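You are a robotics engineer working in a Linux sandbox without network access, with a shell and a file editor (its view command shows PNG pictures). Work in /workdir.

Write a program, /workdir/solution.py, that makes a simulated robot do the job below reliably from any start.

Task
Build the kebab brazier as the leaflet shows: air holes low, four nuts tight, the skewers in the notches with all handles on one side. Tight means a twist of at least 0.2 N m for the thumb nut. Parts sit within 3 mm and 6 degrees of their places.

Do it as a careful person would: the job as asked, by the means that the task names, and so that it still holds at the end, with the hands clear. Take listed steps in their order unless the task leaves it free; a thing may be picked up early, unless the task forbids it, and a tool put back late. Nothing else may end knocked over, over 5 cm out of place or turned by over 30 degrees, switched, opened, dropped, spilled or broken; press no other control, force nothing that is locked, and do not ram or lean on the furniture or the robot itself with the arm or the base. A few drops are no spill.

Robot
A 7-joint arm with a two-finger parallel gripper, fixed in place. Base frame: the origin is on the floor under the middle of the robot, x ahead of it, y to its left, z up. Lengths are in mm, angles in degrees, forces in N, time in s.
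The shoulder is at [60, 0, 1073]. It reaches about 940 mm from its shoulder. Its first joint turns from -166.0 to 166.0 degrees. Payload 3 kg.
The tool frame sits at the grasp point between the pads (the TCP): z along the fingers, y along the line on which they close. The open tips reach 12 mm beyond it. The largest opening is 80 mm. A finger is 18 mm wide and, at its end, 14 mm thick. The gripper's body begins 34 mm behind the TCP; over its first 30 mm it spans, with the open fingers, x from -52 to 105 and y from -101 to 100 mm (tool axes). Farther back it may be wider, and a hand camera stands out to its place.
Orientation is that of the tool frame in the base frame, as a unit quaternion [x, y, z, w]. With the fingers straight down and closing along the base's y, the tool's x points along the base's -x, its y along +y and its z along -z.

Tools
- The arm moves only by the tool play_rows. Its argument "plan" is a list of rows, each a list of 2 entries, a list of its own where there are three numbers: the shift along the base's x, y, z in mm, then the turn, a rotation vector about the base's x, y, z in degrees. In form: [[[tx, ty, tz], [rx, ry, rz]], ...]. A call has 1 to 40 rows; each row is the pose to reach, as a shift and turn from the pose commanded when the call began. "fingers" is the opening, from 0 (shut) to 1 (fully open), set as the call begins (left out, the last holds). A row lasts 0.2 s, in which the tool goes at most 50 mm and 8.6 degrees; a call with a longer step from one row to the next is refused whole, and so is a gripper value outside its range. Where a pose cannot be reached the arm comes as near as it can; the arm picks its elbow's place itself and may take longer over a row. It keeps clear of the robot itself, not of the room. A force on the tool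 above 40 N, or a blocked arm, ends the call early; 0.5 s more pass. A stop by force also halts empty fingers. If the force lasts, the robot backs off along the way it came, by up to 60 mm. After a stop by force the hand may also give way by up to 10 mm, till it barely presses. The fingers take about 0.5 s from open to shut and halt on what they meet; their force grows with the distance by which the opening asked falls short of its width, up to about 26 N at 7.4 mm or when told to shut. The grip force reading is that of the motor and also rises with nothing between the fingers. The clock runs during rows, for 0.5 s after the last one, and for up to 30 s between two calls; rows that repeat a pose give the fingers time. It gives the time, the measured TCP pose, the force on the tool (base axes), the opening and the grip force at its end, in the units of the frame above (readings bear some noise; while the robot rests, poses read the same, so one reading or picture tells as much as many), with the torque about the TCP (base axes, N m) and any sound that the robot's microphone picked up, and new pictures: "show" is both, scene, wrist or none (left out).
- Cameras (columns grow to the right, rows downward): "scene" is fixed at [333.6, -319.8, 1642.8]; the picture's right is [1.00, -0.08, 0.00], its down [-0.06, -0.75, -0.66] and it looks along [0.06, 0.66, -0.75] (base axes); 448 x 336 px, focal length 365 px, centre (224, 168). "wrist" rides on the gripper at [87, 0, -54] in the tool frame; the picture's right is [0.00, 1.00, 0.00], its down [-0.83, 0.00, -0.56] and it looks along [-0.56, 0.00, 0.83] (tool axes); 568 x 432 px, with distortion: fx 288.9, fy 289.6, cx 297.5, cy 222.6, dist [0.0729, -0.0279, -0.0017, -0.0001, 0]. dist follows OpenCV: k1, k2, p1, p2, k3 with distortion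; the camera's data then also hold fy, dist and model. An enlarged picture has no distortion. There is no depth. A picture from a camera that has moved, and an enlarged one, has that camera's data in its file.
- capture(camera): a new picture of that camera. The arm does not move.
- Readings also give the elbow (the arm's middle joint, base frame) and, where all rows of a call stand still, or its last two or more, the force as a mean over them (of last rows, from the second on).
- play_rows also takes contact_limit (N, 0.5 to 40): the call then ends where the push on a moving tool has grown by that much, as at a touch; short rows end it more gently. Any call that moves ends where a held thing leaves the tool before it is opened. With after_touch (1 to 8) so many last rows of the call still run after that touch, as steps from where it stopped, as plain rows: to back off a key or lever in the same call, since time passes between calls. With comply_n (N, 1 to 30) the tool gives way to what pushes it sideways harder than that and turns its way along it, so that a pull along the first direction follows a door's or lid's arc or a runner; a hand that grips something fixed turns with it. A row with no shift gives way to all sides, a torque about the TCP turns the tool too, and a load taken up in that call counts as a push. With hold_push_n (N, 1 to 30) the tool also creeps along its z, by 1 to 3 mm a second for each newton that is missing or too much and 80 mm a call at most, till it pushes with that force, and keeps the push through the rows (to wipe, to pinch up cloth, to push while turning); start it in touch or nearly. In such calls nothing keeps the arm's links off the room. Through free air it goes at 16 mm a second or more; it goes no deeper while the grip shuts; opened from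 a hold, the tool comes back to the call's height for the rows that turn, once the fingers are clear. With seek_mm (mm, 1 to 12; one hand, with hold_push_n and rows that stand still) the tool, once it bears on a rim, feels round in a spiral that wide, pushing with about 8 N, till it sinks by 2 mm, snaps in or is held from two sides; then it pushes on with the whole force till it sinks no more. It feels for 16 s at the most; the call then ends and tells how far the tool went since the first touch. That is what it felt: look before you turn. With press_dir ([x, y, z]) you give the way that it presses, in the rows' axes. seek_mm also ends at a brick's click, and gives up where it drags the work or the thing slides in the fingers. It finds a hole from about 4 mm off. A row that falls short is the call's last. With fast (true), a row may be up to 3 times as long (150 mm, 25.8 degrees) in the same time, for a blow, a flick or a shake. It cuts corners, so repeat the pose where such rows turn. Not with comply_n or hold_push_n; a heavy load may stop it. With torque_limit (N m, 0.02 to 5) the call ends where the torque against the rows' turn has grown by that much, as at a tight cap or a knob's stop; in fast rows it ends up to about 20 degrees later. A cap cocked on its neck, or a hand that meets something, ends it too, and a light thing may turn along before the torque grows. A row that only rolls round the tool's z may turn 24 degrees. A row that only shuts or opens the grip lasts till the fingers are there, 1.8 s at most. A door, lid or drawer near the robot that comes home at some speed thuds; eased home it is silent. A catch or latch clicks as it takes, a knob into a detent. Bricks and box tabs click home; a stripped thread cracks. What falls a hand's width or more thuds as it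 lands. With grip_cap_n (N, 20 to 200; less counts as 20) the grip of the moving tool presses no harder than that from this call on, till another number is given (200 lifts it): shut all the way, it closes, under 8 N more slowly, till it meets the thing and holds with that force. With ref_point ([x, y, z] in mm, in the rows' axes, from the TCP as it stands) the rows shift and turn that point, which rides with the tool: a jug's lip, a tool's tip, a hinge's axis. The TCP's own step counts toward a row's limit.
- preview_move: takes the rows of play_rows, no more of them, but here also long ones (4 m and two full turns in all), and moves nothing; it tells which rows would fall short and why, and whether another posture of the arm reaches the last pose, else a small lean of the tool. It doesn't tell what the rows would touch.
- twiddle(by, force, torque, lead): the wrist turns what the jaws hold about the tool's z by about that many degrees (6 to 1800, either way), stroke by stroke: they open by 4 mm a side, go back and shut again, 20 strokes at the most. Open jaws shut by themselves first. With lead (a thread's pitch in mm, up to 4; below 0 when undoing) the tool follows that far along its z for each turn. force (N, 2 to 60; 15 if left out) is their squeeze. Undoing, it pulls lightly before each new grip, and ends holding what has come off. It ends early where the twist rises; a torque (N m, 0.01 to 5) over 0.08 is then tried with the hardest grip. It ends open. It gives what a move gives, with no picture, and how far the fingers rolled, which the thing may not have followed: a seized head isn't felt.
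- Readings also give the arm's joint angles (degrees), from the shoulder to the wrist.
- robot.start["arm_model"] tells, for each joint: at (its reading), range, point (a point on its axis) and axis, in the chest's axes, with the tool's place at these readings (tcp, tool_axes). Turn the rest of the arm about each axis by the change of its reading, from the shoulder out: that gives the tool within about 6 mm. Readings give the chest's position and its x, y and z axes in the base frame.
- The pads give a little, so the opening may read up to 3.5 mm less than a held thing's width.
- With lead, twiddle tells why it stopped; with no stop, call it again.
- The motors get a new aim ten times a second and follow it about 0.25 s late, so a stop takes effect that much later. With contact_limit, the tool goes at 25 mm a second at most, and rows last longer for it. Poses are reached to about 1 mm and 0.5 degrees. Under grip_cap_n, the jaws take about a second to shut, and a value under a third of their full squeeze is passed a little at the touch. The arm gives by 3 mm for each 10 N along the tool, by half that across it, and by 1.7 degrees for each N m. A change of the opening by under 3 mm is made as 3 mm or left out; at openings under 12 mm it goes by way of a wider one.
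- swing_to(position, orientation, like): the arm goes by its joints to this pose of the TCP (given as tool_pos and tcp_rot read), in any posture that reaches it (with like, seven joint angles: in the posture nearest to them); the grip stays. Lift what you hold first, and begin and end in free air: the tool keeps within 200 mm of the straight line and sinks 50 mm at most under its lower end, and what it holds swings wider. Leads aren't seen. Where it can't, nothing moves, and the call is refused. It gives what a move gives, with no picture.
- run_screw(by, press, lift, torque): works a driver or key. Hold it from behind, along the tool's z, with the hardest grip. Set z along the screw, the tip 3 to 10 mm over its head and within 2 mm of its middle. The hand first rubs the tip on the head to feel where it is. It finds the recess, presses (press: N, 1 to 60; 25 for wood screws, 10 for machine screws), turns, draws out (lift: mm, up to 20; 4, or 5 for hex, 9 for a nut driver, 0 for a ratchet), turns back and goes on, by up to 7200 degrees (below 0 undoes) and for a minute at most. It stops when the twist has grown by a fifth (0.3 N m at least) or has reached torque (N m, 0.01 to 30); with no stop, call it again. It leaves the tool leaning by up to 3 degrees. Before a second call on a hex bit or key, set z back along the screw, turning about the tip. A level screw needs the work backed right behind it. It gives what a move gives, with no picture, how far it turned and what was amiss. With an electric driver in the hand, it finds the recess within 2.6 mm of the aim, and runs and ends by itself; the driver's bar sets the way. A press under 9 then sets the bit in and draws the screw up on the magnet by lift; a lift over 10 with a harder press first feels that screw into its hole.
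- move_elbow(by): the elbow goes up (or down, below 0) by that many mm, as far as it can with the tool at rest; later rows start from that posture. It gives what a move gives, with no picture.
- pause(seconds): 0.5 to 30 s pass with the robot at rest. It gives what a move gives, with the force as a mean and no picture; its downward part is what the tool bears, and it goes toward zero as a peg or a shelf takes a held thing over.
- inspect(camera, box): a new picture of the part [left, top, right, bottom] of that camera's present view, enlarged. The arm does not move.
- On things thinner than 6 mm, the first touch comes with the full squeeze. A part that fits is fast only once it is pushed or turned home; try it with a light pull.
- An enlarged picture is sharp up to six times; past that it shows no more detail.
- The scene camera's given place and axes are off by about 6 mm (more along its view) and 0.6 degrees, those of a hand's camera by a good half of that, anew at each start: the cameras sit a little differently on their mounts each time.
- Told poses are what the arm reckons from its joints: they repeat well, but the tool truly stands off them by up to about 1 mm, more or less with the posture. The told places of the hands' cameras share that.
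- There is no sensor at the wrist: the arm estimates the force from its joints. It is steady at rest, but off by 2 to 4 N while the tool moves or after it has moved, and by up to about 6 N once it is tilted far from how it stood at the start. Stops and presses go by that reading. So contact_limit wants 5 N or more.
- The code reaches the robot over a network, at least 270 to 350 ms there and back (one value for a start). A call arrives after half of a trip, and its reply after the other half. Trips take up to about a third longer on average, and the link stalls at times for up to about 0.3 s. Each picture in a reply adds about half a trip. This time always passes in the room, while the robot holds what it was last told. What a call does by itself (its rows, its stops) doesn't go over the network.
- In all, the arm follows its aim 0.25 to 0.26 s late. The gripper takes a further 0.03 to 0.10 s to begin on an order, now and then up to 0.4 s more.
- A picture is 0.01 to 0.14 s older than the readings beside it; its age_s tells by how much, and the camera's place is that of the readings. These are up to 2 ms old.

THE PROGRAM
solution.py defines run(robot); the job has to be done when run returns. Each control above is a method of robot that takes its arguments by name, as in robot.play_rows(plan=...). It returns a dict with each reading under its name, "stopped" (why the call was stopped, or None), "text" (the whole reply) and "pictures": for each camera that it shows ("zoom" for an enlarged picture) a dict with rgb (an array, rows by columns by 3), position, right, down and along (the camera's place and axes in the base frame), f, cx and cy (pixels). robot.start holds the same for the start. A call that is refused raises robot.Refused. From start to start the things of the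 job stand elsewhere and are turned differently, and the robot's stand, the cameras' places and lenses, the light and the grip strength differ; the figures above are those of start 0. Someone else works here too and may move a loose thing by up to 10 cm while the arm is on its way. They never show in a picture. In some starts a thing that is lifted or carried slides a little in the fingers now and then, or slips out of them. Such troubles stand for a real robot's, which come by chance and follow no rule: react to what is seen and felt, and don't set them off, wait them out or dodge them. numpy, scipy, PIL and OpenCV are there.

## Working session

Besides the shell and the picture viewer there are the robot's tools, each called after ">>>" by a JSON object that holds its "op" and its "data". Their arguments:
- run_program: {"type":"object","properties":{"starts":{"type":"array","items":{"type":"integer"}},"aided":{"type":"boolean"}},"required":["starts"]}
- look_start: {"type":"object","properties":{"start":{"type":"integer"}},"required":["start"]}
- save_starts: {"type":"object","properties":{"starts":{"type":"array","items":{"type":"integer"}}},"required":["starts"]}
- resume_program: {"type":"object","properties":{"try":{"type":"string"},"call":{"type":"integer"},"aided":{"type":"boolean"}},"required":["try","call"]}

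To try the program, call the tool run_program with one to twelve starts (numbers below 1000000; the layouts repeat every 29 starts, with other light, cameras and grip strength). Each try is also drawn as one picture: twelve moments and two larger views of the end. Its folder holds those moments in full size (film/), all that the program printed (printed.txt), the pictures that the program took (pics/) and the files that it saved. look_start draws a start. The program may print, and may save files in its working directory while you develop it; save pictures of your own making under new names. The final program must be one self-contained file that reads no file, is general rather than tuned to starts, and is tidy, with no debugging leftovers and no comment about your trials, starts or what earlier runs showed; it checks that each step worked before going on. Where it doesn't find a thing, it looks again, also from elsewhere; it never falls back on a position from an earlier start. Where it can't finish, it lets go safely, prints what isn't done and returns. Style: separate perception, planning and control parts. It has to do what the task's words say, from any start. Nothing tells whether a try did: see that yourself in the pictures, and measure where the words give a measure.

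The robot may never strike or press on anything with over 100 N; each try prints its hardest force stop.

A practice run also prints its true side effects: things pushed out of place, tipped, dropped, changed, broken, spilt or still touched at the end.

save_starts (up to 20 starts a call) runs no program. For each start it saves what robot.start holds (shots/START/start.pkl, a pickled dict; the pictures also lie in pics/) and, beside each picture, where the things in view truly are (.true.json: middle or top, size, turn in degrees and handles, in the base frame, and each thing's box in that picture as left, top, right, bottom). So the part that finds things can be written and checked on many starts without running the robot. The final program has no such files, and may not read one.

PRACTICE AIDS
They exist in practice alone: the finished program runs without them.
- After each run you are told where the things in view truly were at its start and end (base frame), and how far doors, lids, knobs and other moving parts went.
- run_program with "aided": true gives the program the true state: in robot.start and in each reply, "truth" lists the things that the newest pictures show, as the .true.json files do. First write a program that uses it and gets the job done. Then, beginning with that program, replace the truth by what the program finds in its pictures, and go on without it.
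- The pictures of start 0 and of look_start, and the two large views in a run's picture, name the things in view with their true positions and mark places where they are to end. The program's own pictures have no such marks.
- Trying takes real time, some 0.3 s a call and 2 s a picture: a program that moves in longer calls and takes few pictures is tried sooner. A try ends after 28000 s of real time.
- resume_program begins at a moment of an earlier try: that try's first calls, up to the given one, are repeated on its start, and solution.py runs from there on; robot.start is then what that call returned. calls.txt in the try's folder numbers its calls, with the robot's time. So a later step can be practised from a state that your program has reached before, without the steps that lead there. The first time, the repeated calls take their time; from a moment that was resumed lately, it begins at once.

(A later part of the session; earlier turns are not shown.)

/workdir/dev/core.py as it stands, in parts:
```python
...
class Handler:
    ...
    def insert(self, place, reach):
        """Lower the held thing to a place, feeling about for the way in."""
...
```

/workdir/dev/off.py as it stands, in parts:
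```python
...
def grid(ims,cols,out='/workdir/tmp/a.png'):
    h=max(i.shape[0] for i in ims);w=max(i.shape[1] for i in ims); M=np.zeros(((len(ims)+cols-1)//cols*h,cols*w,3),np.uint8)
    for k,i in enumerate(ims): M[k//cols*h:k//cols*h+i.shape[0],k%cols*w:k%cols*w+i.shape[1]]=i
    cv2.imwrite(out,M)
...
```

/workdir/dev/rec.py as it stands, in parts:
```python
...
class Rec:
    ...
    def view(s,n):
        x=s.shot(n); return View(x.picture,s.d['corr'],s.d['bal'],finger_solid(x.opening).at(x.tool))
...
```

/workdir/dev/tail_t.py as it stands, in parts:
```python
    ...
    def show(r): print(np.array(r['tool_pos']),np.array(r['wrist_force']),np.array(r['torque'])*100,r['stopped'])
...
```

```bash
cd /workdir; cat src/70_arm.py src/75_survey.py src/80_handler.py src/90_builder.py
```

```text
# ----------------------------------------------------------------------------
# Control: the arm and the gripper
# ----------------------------------------------------------------------------

class Arm:
    """Moves to absolute poses and keeps the latest readings."""

    FULL_OPENING = 80.0
    ROW_TIME = 0.2
    MOST_ROWS = 40

    def __init__(self, robot):
        self.robot = robot
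        self.kinematics = Kinematics(robot.start)
        self.read(robot.start)
        self.aim = self.pose.copy()

    def read(self, reply):
        self.pose = pose(reply["tool_pos"], Rotation.from_quat(reply["tcp_rot"]).as_matrix())
        self.joints = np.array(reply["joint angles"], float)
        self.opening = reply["opening"]
        self.stopped = reply.get("stopped")

    def order(self, control, aim, **arguments):
        try:
            self.read(control(**arguments))
        except self.robot.Refused as refusal:
            raise Setback(f"the robot refused a move: {refusal}") from refusal
        self.aim = self.pose.copy() if self.stopped or aim is None else aim.copy()

    def swing(self, tool):
        """Go by the joints to a pose; row by row along the same way if the robot finds none."""
        joints = self.kinematics.solve(tool)
        try:
            self.order(self.robot.swing_to, tool, position=tool[:3, 3].tolist(), like=joints.tolist(),
                       orientation=Rotation.from_matrix(tool[:3, :3]).as_quat().tolist())
        except Setback:
            self.trace(self.kinematics.way(self.joints, joints, 2.5)[1:] + [tool])
        if not self.stopped:
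            self.order(self.robot.pause, tool, seconds=0.5)

    def play(self, poses, opening=None, **options):
        if opening is not None:
            options["fingers"] = float(np.clip(opening / self.FULL_OPENING, 0, 1))
        plan = [[(row[:3, 3] - self.aim[:3, 3]).tolist(), rotation_between(self.aim, row).tolist()] for row in poses]
        self.order(self.robot.play_rows, poses[-1], plan=plan, **options)

    def trace(self, poses):
        for first in range(0, len(poses), self.MOST_ROWS):
            self.play(poses[first:first + self.MOST_ROWS])
            if self.stopped:
                break

    def slide(self, tool, speed=120.0, **options):
        """Go straight to a pose, easing in and out."""
        rows = max(distance(self.aim, tool) / (speed * self.ROW_TIME), angle(self.aim, tool) / 5.0, 1.0)
        rows = min(int(np.ceil(rows)), self.MOST_ROWS - 1)
        shares = 0.5 - 0.5 * np.cos(np.pi * np.arange(1, rows + 1) / rows)
        self.play([blend(self.aim, tool, share) for share in shares] + [tool], **options)

    def set_opening(self, width):
        """A stop by force halts the fingers too, so they are told again."""
        for _ in range(3):
            self.play([self.aim] * 4, opening=width)
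            if not self.stopped:
                break

    def feel(self, width):
        """Bear down on a rim and feel round for the way in."""
        self.play([self.aim] * 3, hold_push_n=8, seek_mm=width, press_dir=[0, 0, -1])
        self.aim = self.pose.copy()

    def twiddle(self, **arguments):
        self.order(self.robot.twiddle, None, **arguments)


class Eye:
    """The camera on the hand."""

    def __init__(self, robot, arm):
        self.robot = robot
        self.arm = arm
        self.lens = View(robot.start["pictures"]["wrist"])
        self.mount = inverse(arm.pose) @ self.lens.told
        self.correction = np.eye(4)
        self.balance = np.ones(3)

    def shoot(self, part=None):
        """A picture, or an enlarged part of it, placed by the tool's own reading."""
        if part is None:
            picture = self.robot.capture(camera="wrist")["pictures"]["wrist"]
        else:
            picture = self.robot.inspect(camera="wrist", box=part)["pictures"]["zoom"]
        return Shot(dict(picture, position=(self.arm.pose @ self.mount)[:3, 3]), self.arm.pose, self.arm.opening)

    def view(self, shot):
        return View(shot.picture, self.correction, self.balance, finger_solid(shot.opening).at(shot.tool))

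    def look(self):
        return self.view(self.shoot())

    def look_closely(self, points, margin=40):
        """A view that is enlarged round some points."""
        whole = self.lens.size
        pixels = self.lens.pixels(transform(inverse(self.arm.pose @ self.mount @ self.correction), points))
        pixels = np.clip(pixels, margin, whole - margin)
        share = np.max((np.ptp(pixels, axis=0) + 2 * margin) / whole)
        if share > 0.85:
            return self.look()
        first = np.clip((pixels.min(0) + pixels.max(0) - whole * share) / 2, 0, whole * (1 - share))
        return self.view(self.shoot(np.r_[first, first + whole * share].astype(int).tolist()))
# ----------------------------------------------------------------------------
# Control: the first look over the table
# ----------------------------------------------------------------------------

Station = namedtuple("Station", "aside radius yaw pitch")
FIRST_STATIONS = [[Station(aside, 600, 180, 17) for aside in group]
                  for group in ((20, 0, -20), (-45, 45), (70, -70), (-95, 95))]
MAIN_STATIONS = [Station(-46, 610, 180, 17), Station(-20, 480, 180, 25), Station(20, 480, 180, 25),
                 Station(44, 600, 180, 17), Station(24, 720, 335, 22), Station(-24, 720, 335, 22)]
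SPARE_STATIONS = [Station(-55, 720, 300, 22), Station(-55, 460, 180, 25), Station(0, 440, 180, 28),
                  Station(55, 460, 180, 25), Station(50, 720, 300, 22), Station(0, 720, 335, 22)]


class Surveyor:
    """Looks the table over, calibrates the hand's camera and builds the scene."""

    HEIGHT = 330.0

    def __init__(self, robot, arm, eye):
        self.robot = robot
        self.arm = arm
        self.eye = eye
        self.kinematics = arm.kinematics

    def visit(self, tools):
        shots = []
        for tool in tools:
            if self.kinematics.solve(tool) is not None:
                self.arm.swing(tool)
                shots.append(self.eye.shoot())
        return shots

    def station_poses(self, stations, centre, height):
        middle = self.kinematics.azimuth(centre)
        foot = np.r_[self.kinematics.shoulder[:2], height]
        return [downward(foot + radius * heading(middle + aside), middle + aside + yaw, pitch)
                for aside, radius, yaw, pitch in stations]

    def seek_base(self):
        centre = work_centre(self.robot.start["pictures"]["scene"])
        if centre is None:
            centre = np.r_[self.arm.pose[:2, 3], np.mean(TABLE_HEIGHTS)]
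        shots = []
        for stations in FIRST_STATIONS:
            shots += self.visit(self.station_poses(stations, centre, self.kinematics.shoulder[2]))
            self.eye.balance = table_balance([shot.picture for shot in shots], centre)
            pads = pad_view(shots, self.eye.balance)
            self.eye.correction = inverse(pads.told) @ pads.pose
            base = find_base([self.eye.view(shot) for shot in shots], centre)
            if base is not None:
                return shots, base
        raise Setback("the base is nowhere to be seen")

    def survey(self):
        if self.arm.opening < Arm.FULL_OPENING - 2:
            self.arm.set_opening(Arm.FULL_OPENING)
        shots, base = self.seek_base()
        centre = base[:3, 3]
        azimuth = self.kinematics.azimuth(centre)
        shots += self.visit(self.station_poses(MAIN_STATIONS, centre, centre[2] + self.HEIGHT))
        shots += self.visit([downward(centre + (0, 0, 255) + 20 * heading(azimuth + yaw), azimuth + yaw, 14)
                             for yaw in (345, 270, 180, 95)])
        self.eye.balance = table_balance([shot.picture for shot in shots], centre)
        views = [self.eye.view(shot) for shot in shots]
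        self.eye.correction, base = calibrate(views, pad_view(shots, self.eye.balance), shots[0], base)
        scene = Scene(max(BASE.twins(base), key=lambda twin: twin[:3, 1] @ heading(azimuth)))
        scene.take_stock(views)
        if scene.missing():
            shots = self.visit(self.station_poses(SPARE_STATIONS, centre, centre[2] + self.HEIGHT))
            scene.take_stock(views + [self.eye.view(shot) for shot in shots])
        return scene
# ----------------------------------------------------------------------------
# Control: taking things and setting them down
# ----------------------------------------------------------------------------

class Handler:
    """Carries out plans, and keeps the scene up to date as it does."""

    LAST_LOOK = 40.0
    HOVER = ROD_TOP + 9
    SEEN = 0.35
    SEATED = 4.5
    TIGHT = 0.3
    OFFSETS = [(0, 0), (0, 0), (0, 1.6), (0, -1.6), (2, 0), (-2, 0)]

    def __init__(self, arm, eye, planner):
        self.arm = arm
        self.eye = eye
        self.planner = planner
        self.scene = planner.scene
        self.held = None
        self.in_hand = np.eye(4)

    @property
    def load(self):
        return NOTHING if self.held is None else self.held.kind.solid.at(self.in_hand)

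    def check_hold(self):
        if self.held is not None:
            self.held.pose = self.arm.pose @ self.in_hand
            if self.arm.opening < 1.0:
                thing, self.held = self.held, None
                raise Setback(f"the {thing.kind.name} slipped out", thing.centre)

    def slide(self, tool, speed=120.0, **options):
        self.arm.slide(tool, speed, **options)
        self.check_hold()

    def rise(self):
        aloft = self.planner.aloft(self.arm.aim, self.load)
        if aloft[2, 3] > self.arm.aim[2, 3] + 1:
            self.slide(aloft)

    def travel(self, tool):
        for stop in self.planner.route(self.arm.joints, tool, self.load, self.arm.opening):
            self.arm.swing(stop)
            self.check_hold()
            if self.arm.stopped:
                raise Setback("the arm was stopped on its way")

    def sight(self, thing, view, search):
        """Update a thing's pose from a picture."""
        fit = track_standing(self.scene, thing, [view], search, self.load.at(self.arm.pose))
        if fit.support < self.SEEN or fit.count < 15:
            raise Setback(f"the {thing.kind.name} is not where it was", thing.centre)
        self.scene.move(thing, fit.pose)

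    def grasp(self, plan):
        thing, grip = plan.thing, plan.grip
        twin = inverse(thing.pose) @ plan.pick.frame
        self.travel(self.planner.aloft(plan.pick.tool, thing.kind.solid.at(inverse(grip.tool))))
        self.sight(thing, self.eye.look(), 7)
        self.slide(shift(z=self.LAST_LOOK) @ thing.pose @ twin @ grip.tool, opening=plan.pick.opening)
        self.sight(thing, self.eye.look(), 3)
        tool = thing.pose @ twin @ grip.tool
        self.slide(shift(z=self.LAST_LOOK - 10) @ tool)
        self.slide(tool, 40, contact_limit=8)
        if distance(self.arm.pose, tool) > 4:
            raise Setback(f"the hand did not get round the {thing.kind.name}", thing.centre)
        if self.arm.stopped:
            self.slide(shift(z=1.5) @ self.arm.aim)
        self.arm.set_opening(0)
        if not 0.6 * grip.width - 0.5 < self.arm.opening < grip.width + 2.5:
            self.arm.set_opening(plan.pick.opening)
            raise Setback(f"the fingers did not close on the {thing.kind.name}", thing.centre)
        miss = transform(inverse(self.arm.pose), tool[:3, 3])
        self.in_hand = shift(miss[0], 0, miss[2]) @ inverse(grip.tool)

    def lift(self, thing):
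        self.scene.things.remove(thing)
        self.held, thing.carrier = thing, None
        self.slide(shift(z=22) @ self.arm.aim, 40)
        self.rise()

    def watch_load(self):
        """Take note of how the held thing lies between the pads; gives by how many degrees it has swung."""
        kind, corners = self.held.kind, np.vstack(self.load.corners())
        if kind is SKEWER:
            return 0.0
        if kind in (GRATE, RAIL):
            view = self.eye.look()
        else:
            view = self.eye.look_closely(transform(self.arm.pose, corners[corners[:, 0] > -15] if kind in PLATES else corners))
        fit = track_held(self.scene, self.held, view, self.arm.pose)
        if fit.support < 0.55 or fit.count < 15:
            return 0.0
        before, self.in_hand = self.in_hand, inverse(self.arm.pose) @ fit.pose
        self.check_hold()
        return rotation_between(before, self.in_hand)[1]

    def watch_base(self, view):
        """Where the base seems to stand from here."""
        base = self.scene.base
        fit = track_base(self.scene, view, self.load.at(self.arm.pose))
        if fit.tried > 60 and fit.support < 0.2:
            raise Setback("the base is not where it was", base.centre)
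        if fit.count < 40 or fit.support < 0.6:
            return base.pose
        if distance(fit.pose, base.pose) > 1.8 or angle(fit.pose, base.pose) > 0.6:
            self.scene.move(base, fit.pose)
        return fit.pose

    def hover(self, place, offset):
        """Hold the thing just over a place, moved along the tool's x and y; gives the tool's pose down there."""
        tool = place @ inverse(self.in_hand)
        tool = pose(offset[0] * np.cross(UP, tool[:3, 1]) + offset[1] * tool[:3, 1]) @ tool
        self.slide(shift(z=self.scene.table + self.HOVER - lowest(self.load.at(tool))) @ tool)
        return tool

    def lower(self, tool, push):
        """Go down till the held thing meets something; gives how far over the goal that was."""
        self.slide(shift(z=-2.5) @ tool, 30, contact_limit=push)
        return self.arm.pose[2, 3] - tool[2, 3]

    def enter(self, tool):
        """Start a plate into its slots. An end that catches only swings it, too lightly to be felt."""
        self.lower(shift(z=WALL - 7) @ tool, 6)
        return self.watch_load()

    def urge(self, tool):
        """Go on from a touch short of the goal; gives what is then left."""
        if self.held.kind not in (POST, RAIL, NUT):
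            return self.lower(tool, 11)
        self.arm.feel(3)
        self.check_hold()
        return self.arm.pose[2, 3] - tool[2, 3]

    def insert(self, place, reach):
        """Lower the held thing to a place, feeling about for the way in."""
        along = 0.0
        for offset in np.array(self.OFFSETS):
            self.hover(place, offset + (along, 0))
            self.watch_load()
            tool = self.hover(place, offset + (along, 0))
            swing = self.enter(tool) if self.held.kind in PLATES else 0.0
            if abs(swing) > 2.5:
                along = -np.sign(swing)
            elif self.lower(tool, 6) < reach or self.urge(tool) < reach:
                return
            self.slide(shift(z=self.scene.table + self.HOVER - lowest(self.load.at(self.arm.aim))) @ self.arm.aim)
        raise Setback(f"the {self.held.kind.name} does not go in", place[:3, 3])

    def deliver(self, hold, carrier):
        thing, place = self.held, hold.frame
        self.travel(self.planner.aloft(hold.tool, self.load))
        if carrier is self.scene.base:
            seat, view = inverse(carrier.pose) @ place, self.eye.look()
            place = self.watch_base(view) @ seat
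            if thing.kind in PLATES:
                place = track_slots(self.scene, place, view, self.load.at(self.arm.pose))
        self.insert(place, NUT_TRAVEL + 3 if thing.kind is NUT and carrier is self.scene.base else self.SEATED)
        self.release(hold.opening)
        thing.pose = pose(np.r_[thing.pose[:2, 3], place[2, 3]], place[:3, :3]) if thing.kind is NUT else place
        thing.carrier = carrier

    def release(self, opening):
        self.scene.things.append(self.held)
        self.held = None
        self.arm.set_opening(opening)

    def let_go(self):
        """Set the held thing down on whatever lies under it."""
        self.lower(shift(z=self.scene.table - lowest(self.load.at(self.arm.aim))) @ self.arm.aim, 8)
        self.release(self.arm.opening + 12)

    def tighten(self, nut, twin):
        """Screw a nut down from where it lies on its rod's thread."""
        tight = nut.pose @ twin
        height = NUT_TRAVEL
        for _ in range(7):
            self.slide(shift(z=max(height, 1.0)) @ tight, 40)
            self.arm.twiddle(by=min(1800, 360 * (max(height, 1.0) + 1.3)), lead=1, torque=self.TIGHT)
            height = self.arm.pose[2, 3] - tight[2, 3]
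            tight = pose(tight[:3, 3], downward((0, 0, 0), yaw_of(self.arm.pose))[:3, :3])
            if "torque" in (self.arm.stopped or ""):
                self.arm.twiddle(by=90, lead=1, torque=1.5 * self.TIGHT)
                return
        raise Setback("a nut does not come tight")

    def inspect(self, thing):
        """Check that a thing has stayed where it was let go of."""
        fit = track_standing(self.scene, thing, [self.eye.look()], 6 if thing.kind is SKEWER else 4)
        if fit.support < self.SEEN:
            raise Setback(f"the {thing.kind.name} did not stay in place", thing.centre)
        if thing.carrier is None:
            thing.pose = fit.pose
        elif thing.kind in (GRATE, SKEWER) and distance(fit.pose, thing.pose) > 2.2:
            thing.pose, thing.carrier = fit.pose, None
            raise Setback(f"the {thing.kind.name} lies off its place")

    def tow(self, plan):
        pull = pose(plan.place.tool[:3, 3] - plan.pick.tool[:3, 3])
        start = self.arm.pose
        self.slide(pull @ self.arm.aim, 20, contact_limit=20)
        self.scene.move(plan.carrier, pose((self.arm.pose - start)[:3, 3] * (1, 1, 0)) @ plan.carrier.pose)
        self.arm.set_opening(plan.place.opening)
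        self.rise()

    def carry_out(self, plan):
        self.grasp(plan)
        if plan.carrier is not None and plan.carrier.kind is RACK:
            return self.tow(plan)
        origin = plan.thing.carrier
        self.lift(plan.thing)
        try:
            self.deliver(plan.place, plan.carrier)
        except Setback:
            if self.held is not None:
                self.deliver(plan.pick, origin)
            raise
        if plan.thing.kind is NUT and plan.carrier is not None:
            self.tighten(plan.thing, plan.grip.tool)
        self.rise()
        self.inspect(plan.thing)
# ----------------------------------------------------------------------------
# The job
# ----------------------------------------------------------------------------

class Builder:
    PATIENCE = 8

    def __init__(self, robot):
        self.arm = Arm(robot)
        self.eye = Eye(robot, self.arm)
        self.surveyor = Surveyor(robot, self.arm, self.eye)
        self.scene = self.surveyor.survey()
        self.planner = Planner(self.arm.kinematics, self.scene)
        self.handler = Handler(self.arm, self.eye, self.planner)

    def recover(self, setback):
        if self.handler.held is not None:
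            self.handler.let_go()
        self.handler.rise()
        if setback.place is not None:
            self.scene.review(self.look_round(setback.place), setback.place)

    def look_round(self, place):
        kinematics, views = self.arm.kinematics, []
        azimuth = kinematics.azimuth(place)
        centre = np.r_[place[:2], self.scene.table] - max(kinematics.radius(place) - 720, 0) * heading(azimuth)
        for yaw in (345, 270, 180, 95):
            tool = downward(centre + (0, 0, 240) + 20 * heading(azimuth + yaw), azimuth + yaw, 14)
            if kinematics.solve(tool) is not None:
                self.handler.travel(tool)
                if self.arm.opening < Arm.FULL_OPENING - 2:
                    self.arm.set_opening(Arm.FULL_OPENING)
                views.append(self.eye.look())
        return views

    def do_step(self, kind):
        setbacks = 0
        while self.planner.free_seats(kind):
            try:
                plan = self.planner.next_move(kind)
                if plan is None:
                    setbacks = self.PATIENCE
                    raise Setback(f"no {kind.name} can be taken")
                self.handler.carry_out(plan)
            except Setback as setback:
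                setbacks += 1
                if setbacks > self.PATIENCE:
                    raise
                self.recover(setback)

    def build(self):
        for kind in STEPS:
            self.do_step(kind)


def run(robot):
    try:
        Builder(robot).build()
    except Setback as setback:
        print("Not done:", setback)
```

```bash
cd /workdir; cat dev/tail_log.py dev/tail_notight.py dev/rec.py dev/off.py dev/sum.py dev/tail_resume.py; cat tmp/v1.py; ls runs | tail -40; df -h . | tail -1
```

```text
import pickle, time, traceback, sys
LOG=open('out.txt','w'); REC=dict(shots=[],events=[]); G={}
np.set_printoptions(suppress=True,precision=1,linewidth=220)
def P(*a): print('%4.0f'%G.get('clock',0),*a,file=LOG,flush=True)
NAMES={'post':'corner post','rail':'notched rail','grate':'coal grate','skewer':'short skewer','long plate':'long plate','short plate':'short plate','nut':'thumb nut'}
def terr(kind,frame):
    T=[t for t in G.get('truth') or [] if t['name']==NAMES.get(kind.name)]
    if not T: return ''
    c=transform(frame,kind.middle); t=min(T,key=lambda t:np.linalg.norm(c-t['centre']))
    return 'ERR %s yaw %.1f tilt %.0f/%s'%(c-t['centre'],wrap(yaw_of(frame)-t['yaw']-(90 if kind is SKEWER else 0),360/kind.folds),tilt_of(frame),t.get('tilt'))
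def six(a,b):
    d=inverse(a)@b; return np.r_[d[:3,3],rotation_between(np.eye(4),d)]
class Spy:
    def __init__(s,r): s.r=r; s.start=r.start; s.Refused=r.Refused; s.n=0
    def __getattr__(s,name):
        f=getattr(s.r,name)
        def call(**k):
            s.n+=1; rep=f(**k); G['clock']=rep.get('clock',G.get('clock',0)); G['n']=s.n; G['rep']=rep
            if name in('capture','inspect'): G['truth']=rep.get('truth')
            if name=='twiddle': P('  twiddle',k,'rolled',rep.get('fingers rolled'),'z %.1f'%(rep['tool_pos'][2]-740),rep['stopped'])
            elif rep.get('stopped') and 'contact_limit' not in k: P('  STOP',name,rep['stopped'],np.array(rep['tool_pos']))
            if 'thud' in rep['text'] or 'crack' in rep['text']: P('  SOUND',[l for l in rep['text'].split('\n') if 'thud' in l or 'crack' in l])
            return rep
        return call
def wrapm(cls,name,before=None,after=None):
    f=getattr(cls,name) if isinstance(cls,type) else globals()[name]
    def g(*a,**k):
        if before: before(*a,**k)
        r=f(*a,**k)
        if after: after(r,*a,**k)
        return r
    if isinstance(cls,type): setattr(cls,name,g)
    else: globals()[name]=g
def snap(sc): return [(t.kind.name,t.pose.copy(),t.carrier and t.carrier.kind.name) for t in sc.things]
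def ev(what,thing,fit,sc=None,**k): REC['events'].append(dict(what=what,shot=len(REC['shots'])-1,kind=thing.kind.name,guess=thing.pose.copy(),fit=tuple(fit),scene=sc and snap(sc),**k))
def gd(g): return '(x%d z%d y%d r%d p%d)'%(g.tool[0,3],g.tool[2,3],round(yaw_of(g.tool)),round(np.degrees(np.arcsin(g.tool[2,1]))),round(np.degrees(np.arcsin(g.tool[2,0]))))
def on_shot(r,eye,*a):
    G['eye']=eye; REC['shots'].append(dict(n=G['n'],pic={k:v for k,v in r.picture.items() if k!='rgb'},tool=r.tool,opening=r.opening,truth=G.get('truth')))
def on_plan(h,p):
    pickle.dump(dict(things=snap(h.scene),ground=h.scene.ground,table=h.scene.table,corr=h.eye.correction,bal=h.eye.balance,mount=h.eye.mount),open('state%d.pkl'%G['n'],'wb'))
    Bi=inverse(h.scene.base.pose)
    P('PLAN #%d'%G['n'],p.thing.kind.name,transform(Bi,p.thing.pose[:3,3]).round(),'->',p.carrier and p.carrier.kind.name,transform(Bi,p.place.frame[:3,3]).round(),gd(p.grip),'cost %.0f'%p.cost,'open',p.pick.opening,p.place.opening)
wrapm(Eye,'shoot',after=on_shot)
wrapm(Handler,'carry_out',before=on_plan)
wrapm(None,'track_standing',after=lambda r,sc,t,v,s,held=None:(ev('standing',t,r,sc,held=held and (held.frames,held.halves)),P('  see #%d'%G['n'],t.kind.name,'%d/%d'%r[1:],six(t.pose,r.pose)[[0,1,2,5]],terr(t.kind,r.pose))))
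wrapm(None,'track_base',after=lambda r,sc,v,held:(ev('base',sc.base,r,sc,held=(held.frames,held.halves)),P('  base #%d'%G['n'],'%d/%d'%r[1:],six(sc.base.pose,r.pose)[[0,1,5]])))
wrapm(None,'track_held',after=lambda r,sc,t,v,tool,*a:(ev('held',t,r),P('  held #%d'%G['n'],'%d/%d'%r[1:],six(tool,r.pose@inverse(t.pose)@tool),terr(t.kind,r.pose))))
wrapm(Handler,'inspect',before=lambda h,t:P('  inspect',terr(t.kind,t.pose)))
wrapm(Handler,'lower',after=lambda r,h,tool,push:P('  lower',push,'gap %.1f'%r,'F',np.array(G['rep']['wrist_force']),'o',h.arm.opening,(h.arm.stopped or '')[:30]))
wrapm(Arm,'feel',after=lambda r,a,w:P('  feel',G['rep'].get('the tool went since the first touch'),(a.stopped or '')[17:70]))
wrapm(Handler,'grasp',after=lambda r,h,p:P('  grasped',h.arm.opening))
wrapm(Builder,'recover',before=lambda b,s:P('SETBACK #%d'%G['n'],s,s.place),after=lambda r,b,s:P('  missing',[k.name for k in b.scene.missing()],'\n'.join('     T %s %s yaw %s tilt %s'%(t['name'],np.array(t['centre']),t['yaw'],t.get('tilt')) for t in G.get('truth') or [] if s.place is not None and np.linalg.norm(np.array(t['centre'])[:2]-s.place[:2])<200 and ((t.get('tilt') or 0)>4 or NAMES.get(str(s)[4:].split(' slipped')[0])==t['name']))))
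def final_report(sc,T):
    Bi=inverse(sc.base.pose); out=[]
    for kind in STEPS:
        for t in T or []:
            if t['name']==NAMES[kind.name]:
                c=transform(Bi,t['centre']); e=min((c-transform(s,kind.middle) for s in SEATS[kind]),key=np.linalg.norm); out.append('%s %.1f t%s'%(kind.name[:5],np.linalg.norm(e),t.get('tilt')))
    P('FINAL',out)
plain_run=run
def run(robot):
    t0=time.process_time()
    try: plain_run(Spy(robot))
    except Exception: P(traceback.format_exc()); raise
    finally:
        P('END cpu %.0f'%(time.process_time()-t0))
        if 'eye' in G: REC.update(corr=G['eye'].correction,bal=G['eye'].balance)
        REC['start']={k:v for k,v in robot.start.items()}; pickle.dump(REC,open('rec.pkl','wb'))
def _tighten(self,nut,twin): nut.pose=shift(z=NUT_TRAVEL)@nut.pose
Handler.tighten=_tighten
import sys; sys.path.insert(0,'/workdir/dev')
from off import *
from PIL import Image
KINDS={k.name:k for k in (BASE,POST,GRATE,RAIL,NUT,SKEWER,LONG_PLATE,SHORT_PLATE,RACK,REST,LEAFLET)}
NAMES['nut']='thumb nut'
class Rec:
    def __init__(s,run):
        s.dir=f'/workdir/runs/{run}'; s.d=pickle.load(open(s.dir+'/rec.pkl','rb')); s.shots={x['n']:x for x in s.d['shots']}; s.events=s.d['events']
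        for e in s.events: e['n']=s.d['shots'][e['shot']]['n']
    def shot(s,n):
        import glob
        x=s.shots[n]; F=sorted((g for g in glob.glob(s.dir+'/pics/*.png') if '/000_' not in g),key=lambda g:int(g.split('/')[-1].split('_')[0])); f=F[len(F)-len(s.shots)+list(s.shots).index(n)]
        return Shot(dict(x['pic'],rgb=np.array(Image.open(f).convert('RGB'))),x['tool'],x['opening'])
    def view(s,n):
        x=s.shot(n); return View(x.picture,s.d['corr'],s.d['bal'],finger_solid(x.opening).at(x.tool))
    def scene(s,e):
        th=[Thing(KINDS[k],p) for k,p,c in e['scene']]; sc=Scene(th[0].pose); sc.things=th; sc.base=th[0]
        for t,(k,p,c) in zip(th,e['scene']): t.carrier=c and [u for u in th if u.kind.name==c][0]
        return sc
import sys,pickle,json,time; sys.path.insert(0,'/workdir/dev')
from core import *
np.set_printoptions(suppress=True,precision=2,linewidth=220)
def load(run):
    d=pickle.load(open(f'/workdir/runs/{run}/log.pkl','rb'))
    if isinstance(d,list): return {l['name']:l for l in d},None
    return {l['name']:l for l in d['L']},d['start']
HE2=pickle.load(open('/workdir/tmp/HE2.pkl','rb'))
def show(v,sc=1,gain=150): return cv2.resize(np.clip(v.rgb[...,::-1]*gain,0,255).astype(np.uint8),None,fx=sc,fy=sc,interpolation=cv2.INTER_CUBIC).copy()
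def draw(img,v,features,frame,sc=1,col=(0,255,0),others=NOTHING):
    for f in features:
        _,px,_=outline(v,f.shape,frame,others,3/sc)
        for p in (px+.5)*sc-.5: cv2.circle(img,tuple(int(round(c*16)) for c in p),6,col,-1,cv2.LINE_AA,4)
    return img
def grid(ims,cols,out='/workdir/tmp/a.png'):
    h=max(i.shape[0] for i in ims);w=max(i.shape[1] for i in ims); M=np.zeros(((len(ims)+cols-1)//cols*h,cols*w,3),np.uint8)
    for k,i in enumerate(ims): M[k//cols*h:k//cols*h+i.shape[0],k%cols*w:k%cols*w+i.shape[1]]=i
    cv2.imwrite(out,M)
NAMES={'post':'corner post','rail':'notched rail','grate':'coal grate','skewer':'short skewer','long plate':'long plate','short plate':'short plate'}
def terr(kind,frame,truth):
    c=transform(frame,kind.middle); T=[t for t in truth if t['name']==NAMES.get(kind.name)]
    if not T: return None
    t=min(T,key=lambda t:np.linalg.norm(c-t['centre']))
    return np.r_[c-t['centre'],wrap(yaw_of(frame)-t['yaw']-(90 if kind is SKEWER else 0),360/max(kind.folds,1))]
def mkshot(l): return Shot(dict(l['pic'],position=transform(l['tool'],(87,0,-54.4))),l['tool'],l['opening'])
def survey(s):
    import os
    D,st=load(f'008_start{s}')
    names=[n for n in D if n[:2]=='sv' and 'z' not in n or n[:3]=='cal']
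    shots=[mkshot(D[n]) for n in names]
    c=work_centre(st['pictures']['scene']); c[2]=750
    bal=table_balance([x.picture for x in shots[:5]],c)
    pads=pad_view(shots,bal); first=inverse(pads.told)@pads.pose
    vs=[View(x.picture,first,bal,finger_solid(x.opening).at(x.tool)) for x in shots]
    b=level_pose(*HE2[s][2][:2],740,HE2[s][2][3])
    corr,B=calibrate(vs,pads,shots[0],b)
    return vs,corr,bal,B,st
def crop(im,v,p,r,sc=1):
    u=((v.project(p)+.5)*sc).astype(int); r=int(r*sc); im=cv2.copyMakeBorder(im,r,r,r,r,0); u=np.clip(u,0,np.array(im.shape[1::-1])-2*r); return im[u[1]:u[1]+2*r,u[0]:u[0]+2*r]
def replay(run):
    d=pickle.load(open(f'/workdir/runs/{run}/survey.pkl','rb')); shots=[Shot(*s) for s in d['shots']]; st=d['start']
    c=work_centre(st['pictures']['scene']); bal=table_balance([x.picture for x in shots[:3]],c)
    pads=pad_view(shots[:3],bal); first=inverse(pads.told)@pads.pose
    V=lambda x,bal:View(x.picture,first,bal,finger_solid(x.opening).at(x.tool))
    b=find_base([V(x,bal) for x in shots[:3]],c); shots=shots[:13]
    bal=table_balance([x.picture for x in shots],b[:3,3]); vs=[V(x,bal) for x in shots]
    corr,B=calibrate(vs,pad_view(shots,bal),shots[0],b)
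    return vs,corr,bal,max(BASE.twins(B),key=lambda t:t[:2,1]@B[:2,3]),st
import sys,glob,re
for d in sorted(glob.glob('/workdir/runs/%s_start*'%sys.argv[1])):
    if len(sys.argv)>2 and d.split('start')[-1] not in sys.argv[2:]: continue
    L=open(d+'/out.txt').read().split('\n'); print('==',d.split('/')[-1],[l for l in L if 'END' in l]); blocks=[[]]
    for l in L:
        if 'PLAN' in l: blocks.append([])
        blocks[-1].append(l)
    for b in blocks:
        n=sum(' lower ' in l for l in b); plate='plate' in (b[0] if b else ''); ev=[]
        for l in b:
            if 'SETBACK' in l: ev.append(re.sub(r'\s+',' ',l)[:90])
            elif '  T ' in l or 'Error' in l or 'missing [\'' in l: ev.append(re.sub(r'\s+',' ',l)[:110])
            elif 'feel' in l: ev.append('feel'+l.split('feel')[1][:22])
            elif 'STOP' in l and 'held thing' not in l: ev.append(re.sub(r'\s+',' ',l)[:90])
        if ev or n>(2 if plate else 1) or (b and '-> None' in b[0]) or (b and '-> rack' in b[0]):
            print(' ',re.sub(r'\s+',' ',b[0])[:95],'| gaps',[re.search(r'gap (\S+)',l).group(1) for l in b if ' lower ' in l],*ev)
import glob,os
def restore(robot,run_dir,call):
    st=pickle.load(open(f'/workdir/runs/{run_dir}/state{call}.pkl','rb')); start=pickle.load(open(f'/workdir/runs/{run_dir}/rec.pkl','rb'))['start']
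    robot.start=dict(start,**robot.start); robot.n=call
    robot.start['arm_model']=start['arm_model']; robot.start['pictures']=start['pictures']
    KINDS={k.name:k for k in (BASE,POST,GRATE,RAIL,NUT,SKEWER,LONG_PLATE,SHORT_PLATE,RACK,REST,LEAFLET)}
    def survey(self):
        th=[Thing(KINDS[k],p) for k,p,c in st['things']]; sc=Scene(th[0].pose); sc.things=th; sc.base=th[0]; sc.ground=st['ground']; sc.table=st['table']
        for t,(k,p,c) in zip(th,st['things']): t.carrier=c and [u for u in th if u.kind.name==c][0]
        for t,extra in zip(th,st.get('extra',[])): t.__dict__.update(extra)
        self.eye.correction,self.eye.balance,self.eye.mount=st['corr'],st['bal'],st['mount'] if np.size(st['mount'])==16 else pose(st['mount'],(inverse(Arm(type('R',(),dict(start=start))).pose)@View(start['pictures']['wrist']).told)[:3,:3])
        return sc
    Surveyor.survey=survey
import sys; sys.path.insert(0,'/workdir/dev')
from rec import *
ims=[]
args=sys.argv[1:]; r=int(args[0]); sc=float(args[1]); cols=int(args[2]); pt=eval(args[3])
for a in args[4:]:
    run,ns=a.split(':'); R=Rec(run)
    for n in map(int,ns.split(',')):
        v=R.view(n); sc=float(args[1]) if abs(v.focal[0]-289)<5 else 1; im=show(v,sc)
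        for e in R.events:
            if e['n']==n and r>=0:
                for f in KINDS[e['kind']].features: draw(im,v,[f],e['fit'][0],sc)
        if pt and abs(v.focal[0]-289)<5: im=crop(im,v,transform(R.shots[n]['tool'],pt),abs(r),sc)
        cv2.putText(im,run[-2:]+' %d'%n,(5,20),0,.7,(0,255,255),2); ims.append(im)
grid(ims,cols)
019_start10
019_start11
019_start12
019_start13
019_start14
019_start15
019_start16
019_start17
019_start18
019_start19
020_start0
020_start2
020_start5
020_start8
021_start2
022_start8
023_start0
023_start1
023_start10
023_start2
023_start5
023_start8
024_start8
025_start0
025_start10
025_start11
025_start15
025_start18
025_start3
025_start5
025_start7
026_start7
027_start0
027_start10
027_start11
027_start12
027_start15
027_start18
027_start3
027_start7
/dev/vda        252G  4.2G   77G   6% /
```

```bash
cd /workdir; grep -n -A22 "slipped" runs/027_start15/out.txt | cut -c1-170 | head -60; echo ------; grep -n -B14 -A60 "slipped" runs/027_start3/out.txt | cut -c1-170 | head -110; ls runs/027_start15 runs/027_start15/film | head -40
```

```text
168: 691 SETBACK #378 the nut slipped out [592.4 346.4 888. ]
169- 712   see #391 skewer 413/445 [-0.4 -0.2  0.  -0.1] ERR [ 0.5  0.2 -0. ] yaw 0.4 tilt 0/0
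170- 712   see #391 post 21/30 [ 0.  -0.6  0.   3. ] ERR [ 0.3 -0.4 -0.5] yaw 3.1 tilt 0/0
171- 712   see #391 long plate 0/0 [0. 0. 0. 0.] ERR [-0.4 -0.2 -0.5] yaw 0.1 tilt 0/0
172- 712   see #391 short plate 234/283 [ 0.   0.3  0.  -0.4] ERR [ 0.  -0.  -0.5] yaw -0.4 tilt 0/0
173- 712   see #391 grate 1931/2139 [-0.6  1.4  0.  -0.2] ERR [ 0.3  0.3 -1. ] yaw -0.2 tilt 0/0
174- 712   see #391 rail 622/896 [-0.6  0.4  0.   0.1] ERR [ 0.6 -0.3 -0.5] yaw 0.1 tilt 0/0
175- 712   see #391 nut 124/153 [-0.1  0.4  0.   0. ] 
176- 712   missing ['nut'] 
177- 712 END cpu 39
------
106- 444   grasped 5.8
107- 452   base #247 0/0 [0. 0. 0.]
108- 455   held #249 266/322 [-1.9  0.2  0.9  0.  -0.  -0.1] ERR [-1.4  1.7 -0.5] yaw -0.1 tilt 0/0
109- 460   lower 6 gap 6.5 F [-2.6  0.7 -3.4] o 5.8 stopped in row 6: the force on
110- 464   STOP play_rows stopped in row 3: it sank and bears again, or is held from two sides; the commanded pose is now the measured one [560.9 491.5 840.6]
111- 464   feel [-0.6, 0.6, -7.2]  it sank and bears again, or is held from two sides; 
112- 467   inspect ERR [  0.5  -0.1 -28.6] yaw 0.1 tilt 0/0
113- 467   see #255 rail 332/384 [-0.5  0.5  0.  -0. ] ERR [-0.5  0.7  0.4] yaw 0.0 tilt 0/0
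114- 467 PLAN #255 rail [-354. -209.    0.] -> base [ -0. -55.  80.] (x0 z20 y0 r0 p0) cost 2 open 26.0 19.0
115- 471   see #258 rail 143/145 [ 0.1  0.4  0.  -0. ] ERR [0.  0.6 0.4] yaw -0.3 tilt 0/0
116- 474   see #260 rail 197/197 [-0.7  0.1  0.  -0. ] ERR [0.5 0.1 0.4] yaw -0.3 tilt 0/0
117- 480   grasped 5.8
118- 485   STOP swing_to the held thing left the tool; the commanded pose is now the measured one [307.5 516.8 897.6]
119- 485   SOUND ['heard: thud']
120: 485 SETBACK #266 the rail slipped out [307.9 516.3 886.2]
121- 506   see #279 post 148/200 [-0.  -0.4  0.  -0. ] ERR [-0.8  0.3  0.4] yaw 0.0 tilt 0/0
122- 506   see #279 long plate 304/313 [-0.   0.1  0.  -0.1] ERR [-0.4  0.4  0.4] yaw -0.0 tilt 0/0
123- 506   see #279 short plate 272/287 [-0.   0.   0.   0.3] ERR [0.5 0.6 0.4] yaw 0.2 tilt 0/0
124- 506   missing []      T notched rail [283. 530. 749.] yaw -45.0 tilt 0
125- 506 PLAN #279 rail [-224. -113.    0.] -> base [ -0. -55.  80.] (x0 z20 y0 r0 p0) cost 2 open 26.0 19.0
126- 513   see #282 rail 140/145 [-0.5  0.   0.   0. ] ERR [ 0.3 -0.1  0.4] yaw 0.2 tilt 0/0
127- 515   see #284 rail 126/198 [ 0.  -3.9  0.   0.1] ERR [ 51.  -50.3   0.4] yaw 0.3 tilt 0/0
128- 521   grasped 5.8
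129- 528   base #292 0/0 [0. 0. 0.]
130- 530   held #294 107/330 [-0.5 -0.2  3.6  0.1 -1.3  0. ] ERR [ 48.3 -48.2   4.5] yaw 0.2 tilt 1/2
131- 534   lower 6 gap 11.4 F [-1.   0.6  1.2] o 5.8 stopped in row 5: the force on
132- 552   feel [-2.2, 1.8, -1.4] 
133- 554   held #300 120/329 [ 0.   0.1  3.5  0.  -1.  -0.1] ERR [ 49.2 -48.1   2.5] yaw 0.5 tilt 1/1
134- 559   lower 6 gap 10.0 F [-1.9 -0.5  0.3] o 5.8 stopped in row 5: the force on
135- 576   feel [-2.4, 2.4, 0.1] 
136- 579   held #306 158/333 [ 0.   0.1  3.6  0.1 -0.2  0. ] ERR [ 48.4 -49.    2.8] yaw -0.1 tilt 0/1
137- 583   lower 6 gap 9.9 F [ 0.1 -1.2 -0.9] o 5.8 stopped in row 5: the force on
138- 601   feel [-1.8, 1.5, 0.0] 
139- 603   held #312 141/324 [-0.2 -0.2  3.  -0.3 -3.  -0.3] ERR [ 48.5 -48.1   3. ] yaw 0.2 tilt 3/1
140- 608   lower 6 gap 10.3 F [-1.8  0.6 -0.9] o 5.8 stopped in row 4: the force on
141- 625   feel [-2.2, 1.8, 0.0] 
142- 628   held #318 141/326 [-0.3 -0.1  2.9 -0.1 -3.4  0.3] ERR [ 48.5 -47.7   3.2] yaw 0.1 tilt 3/1
143- 632   lower 6 gap 10.0 F [-1.4  1.   0.2] o 5.8 stopped in row 4: the force on
144- 650   feel [-1.8, 1.9, 0.0] 
145- 652   held #324 121/323 [-0.6 -0.2  2.4 -0.  -3.8  0. ] ERR [ 47.2 -47.8   4.1] yaw -0.7 tilt 4/1
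146- 657   lower 6 gap 10.0 F [-0.3 -0.8 -0.4] o 5.8 stopped in row 5: the force on
147- 674   feel [-1.7, 2.2, 0.0] 
148- 680   held #332 12/330 [ 2.5  0.1  0.1 -0.  -0.1  0. ] ERR [ 39.9 -39.8  41.5] yaw 0.0 tilt 0/33
149- 688   lower 6 gap 7.3 F [-2.4 -0.7  0.4] o 5.8 stopped in row 18: the force o
150- 706   feel [-1.6, -2.0, -3.7] 
151- 709 SETBACK #336 the rail does not go in [482.8 413.1 820.4]
152- 732   see #350 post 151/197 [ 0.2 -1.4  0.  -1. ] ERR [-0.7  0.6  0.4] yaw -0.8 tilt 0/0
153- 732   see #350 post 143/203 [1.5 0.1 0.  0.1] ERR [ 0.6 -0.4  0.4] yaw 0.1 tilt 0/0
154- 732   see #350 long plate 642/705 [-0.   0.4  0.  -0.1] ERR [-0.3  0.6  0.4] yaw -0.0 tilt 0/0
155- 732   see #350 long plate 0/0 [0. 0. 0. 0.] ERR [ 0.4 -0.9  0.4] yaw 0.1 tilt 0/0
156- 732   see #350 short plate 198/290 [-0.  -0.7  0.  -0.2] ERR [-1.2 -0.   0.4] yaw 0.0 tilt 0/0
157- 732   see #350 short plate 177/290 [ 0.  -0.4  0.   0.4] ERR [-0.1  0.3  0.4] yaw 0.2 tilt 0/0
158- 732   see #350 grate 2322/2652 [-0.3  0.9  0.   0.1] ERR [ 0.1 -0.1 -0.1] yaw 0.1 tilt 0/0
159- 732   see #350 rail 654/1055 [ 0.4  0.3  0.  -0.1] ERR [-0.  -0.1  0.4] yaw -0.0 tilt 0/0
160- 732   missing [] 
161- 732 PLAN #350 rail [-224. -113.    0.] -> base [ -0. -55.  80.] (x0 z20 y0 r0 p0) cost 2 open 26.0 19.0
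162- 740   see #353 rail 101/145 [-0.  -2.6  0.  -0.2] ERR [ 47.2 -47.6   0.4] yaw 0.1 tilt 0/0
163- 743   see #355 rail 132/198 [0.  0.1 0.  0. ] ERR [ 47.3 -47.5   0.4] yaw 0.1 tilt 0/0
164- 749   grasped 5.8
165- 756   base #363 0/0 [0. 0. 0.]
166- 758   held #365 130/336 [ 0.5 -0.1  1.8  0.1  5.   0.1] ERR [ 48.4 -47.6   5.5] yaw -0.1 tilt 4/5
167- 763   lower 6 gap 6.9 F [-1.5  0.2 -2.4] o 5.8 stopped in row 6: the force on
168- 780   feel [-2.2, 1.7, -0.2] 
169- 784   held #371 118/323 [-0.   0.1  0.  -0.   1.7  0. ] ERR [ 47.9 -46.8   4.9] yaw -0.4 tilt 1/4
170- 788   lower 6 gap 6.2 F [-0.5 -1.1 -1.4] o 5.8 stopped in row 5: the force on
171- 806   feel [-1.3, 2.4, -0.2] 
172- 808   held #377 144/332 [ 1.8  0.   1.2 -0.1  3.8 -0.2] ERR [ 48.2 -49.4   3.9] yaw 0.4 tilt 4/4
173- 813   lower 6 gap 6.5 F [ 0.6 -0.3 -0.8] o 5.8 stopped in row 5: the force on
174- 830   feel [-1.7, 2.4, -0.2] 
175- 833   held #383 118/322 [-0.1 -0.1 -0.6  0.1  0.6  0.3] ERR [ 46.6 -48.1   5.9] yaw -0.2 tilt 1/4
176- 838   lower 6 gap 6.1 F [-0.6 -1.3 -1.1] o 5.8 stopped in row 5: the force on
177- 855   feel [-2.3, 2.2, -0.2] 
178- 858   held #389 130/336 [-0.1  0.2  2.  -0.2  5.  -0.1] ERR [ 47.4 -49.5   2.6] yaw 0.1 tilt 5/4
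179- 862   lower 6 gap 5.7 F [ 0.  -0.7 -1.1] o 5.8 stopped in row 5: the force on
180- 879   feel [-2.4, 1.9, -0.2] 
runs/027_start15:
calls.txt
film
film.png
out.txt
pics
printed.txt
rec.pkl
solution.py
state102.pkl
state122.pkl
state133.pkl
state155.pkl
state174.pkl
state196.pkl
state218.pkl
state240.pkl
state260.pkl
state286.pkl
state306.pkl
state327.pkl
state347.pkl
state367.pkl
state39.pkl
state59.pkl
state79.pkl

runs/027_start15/film:
00_0s.png
01_25s.png
02_46s.png
03_98s.png
04_124s.png
05_162s.png
06_212s.png
07_266s.png
08_338s.png
09_479s.png
10_590s.png
11_713s.png
```

```bash
cd /workdir; python3 tmp/v1.py 1 1 3 None 027_start3:258,260,282,284,294,249; python3 - <<'E'
import sys; sys.path.insert(0,'/workdir/dev')
from rec import *
R=Rec('027_start15'); ns=list(R.shots)[-4:]; print(ns)
grid([show(R.view(n),1.3) for n in ns],2,'/workdir/tmp/b.png')
E
```

```text
[382, 385, 388, 391]
```

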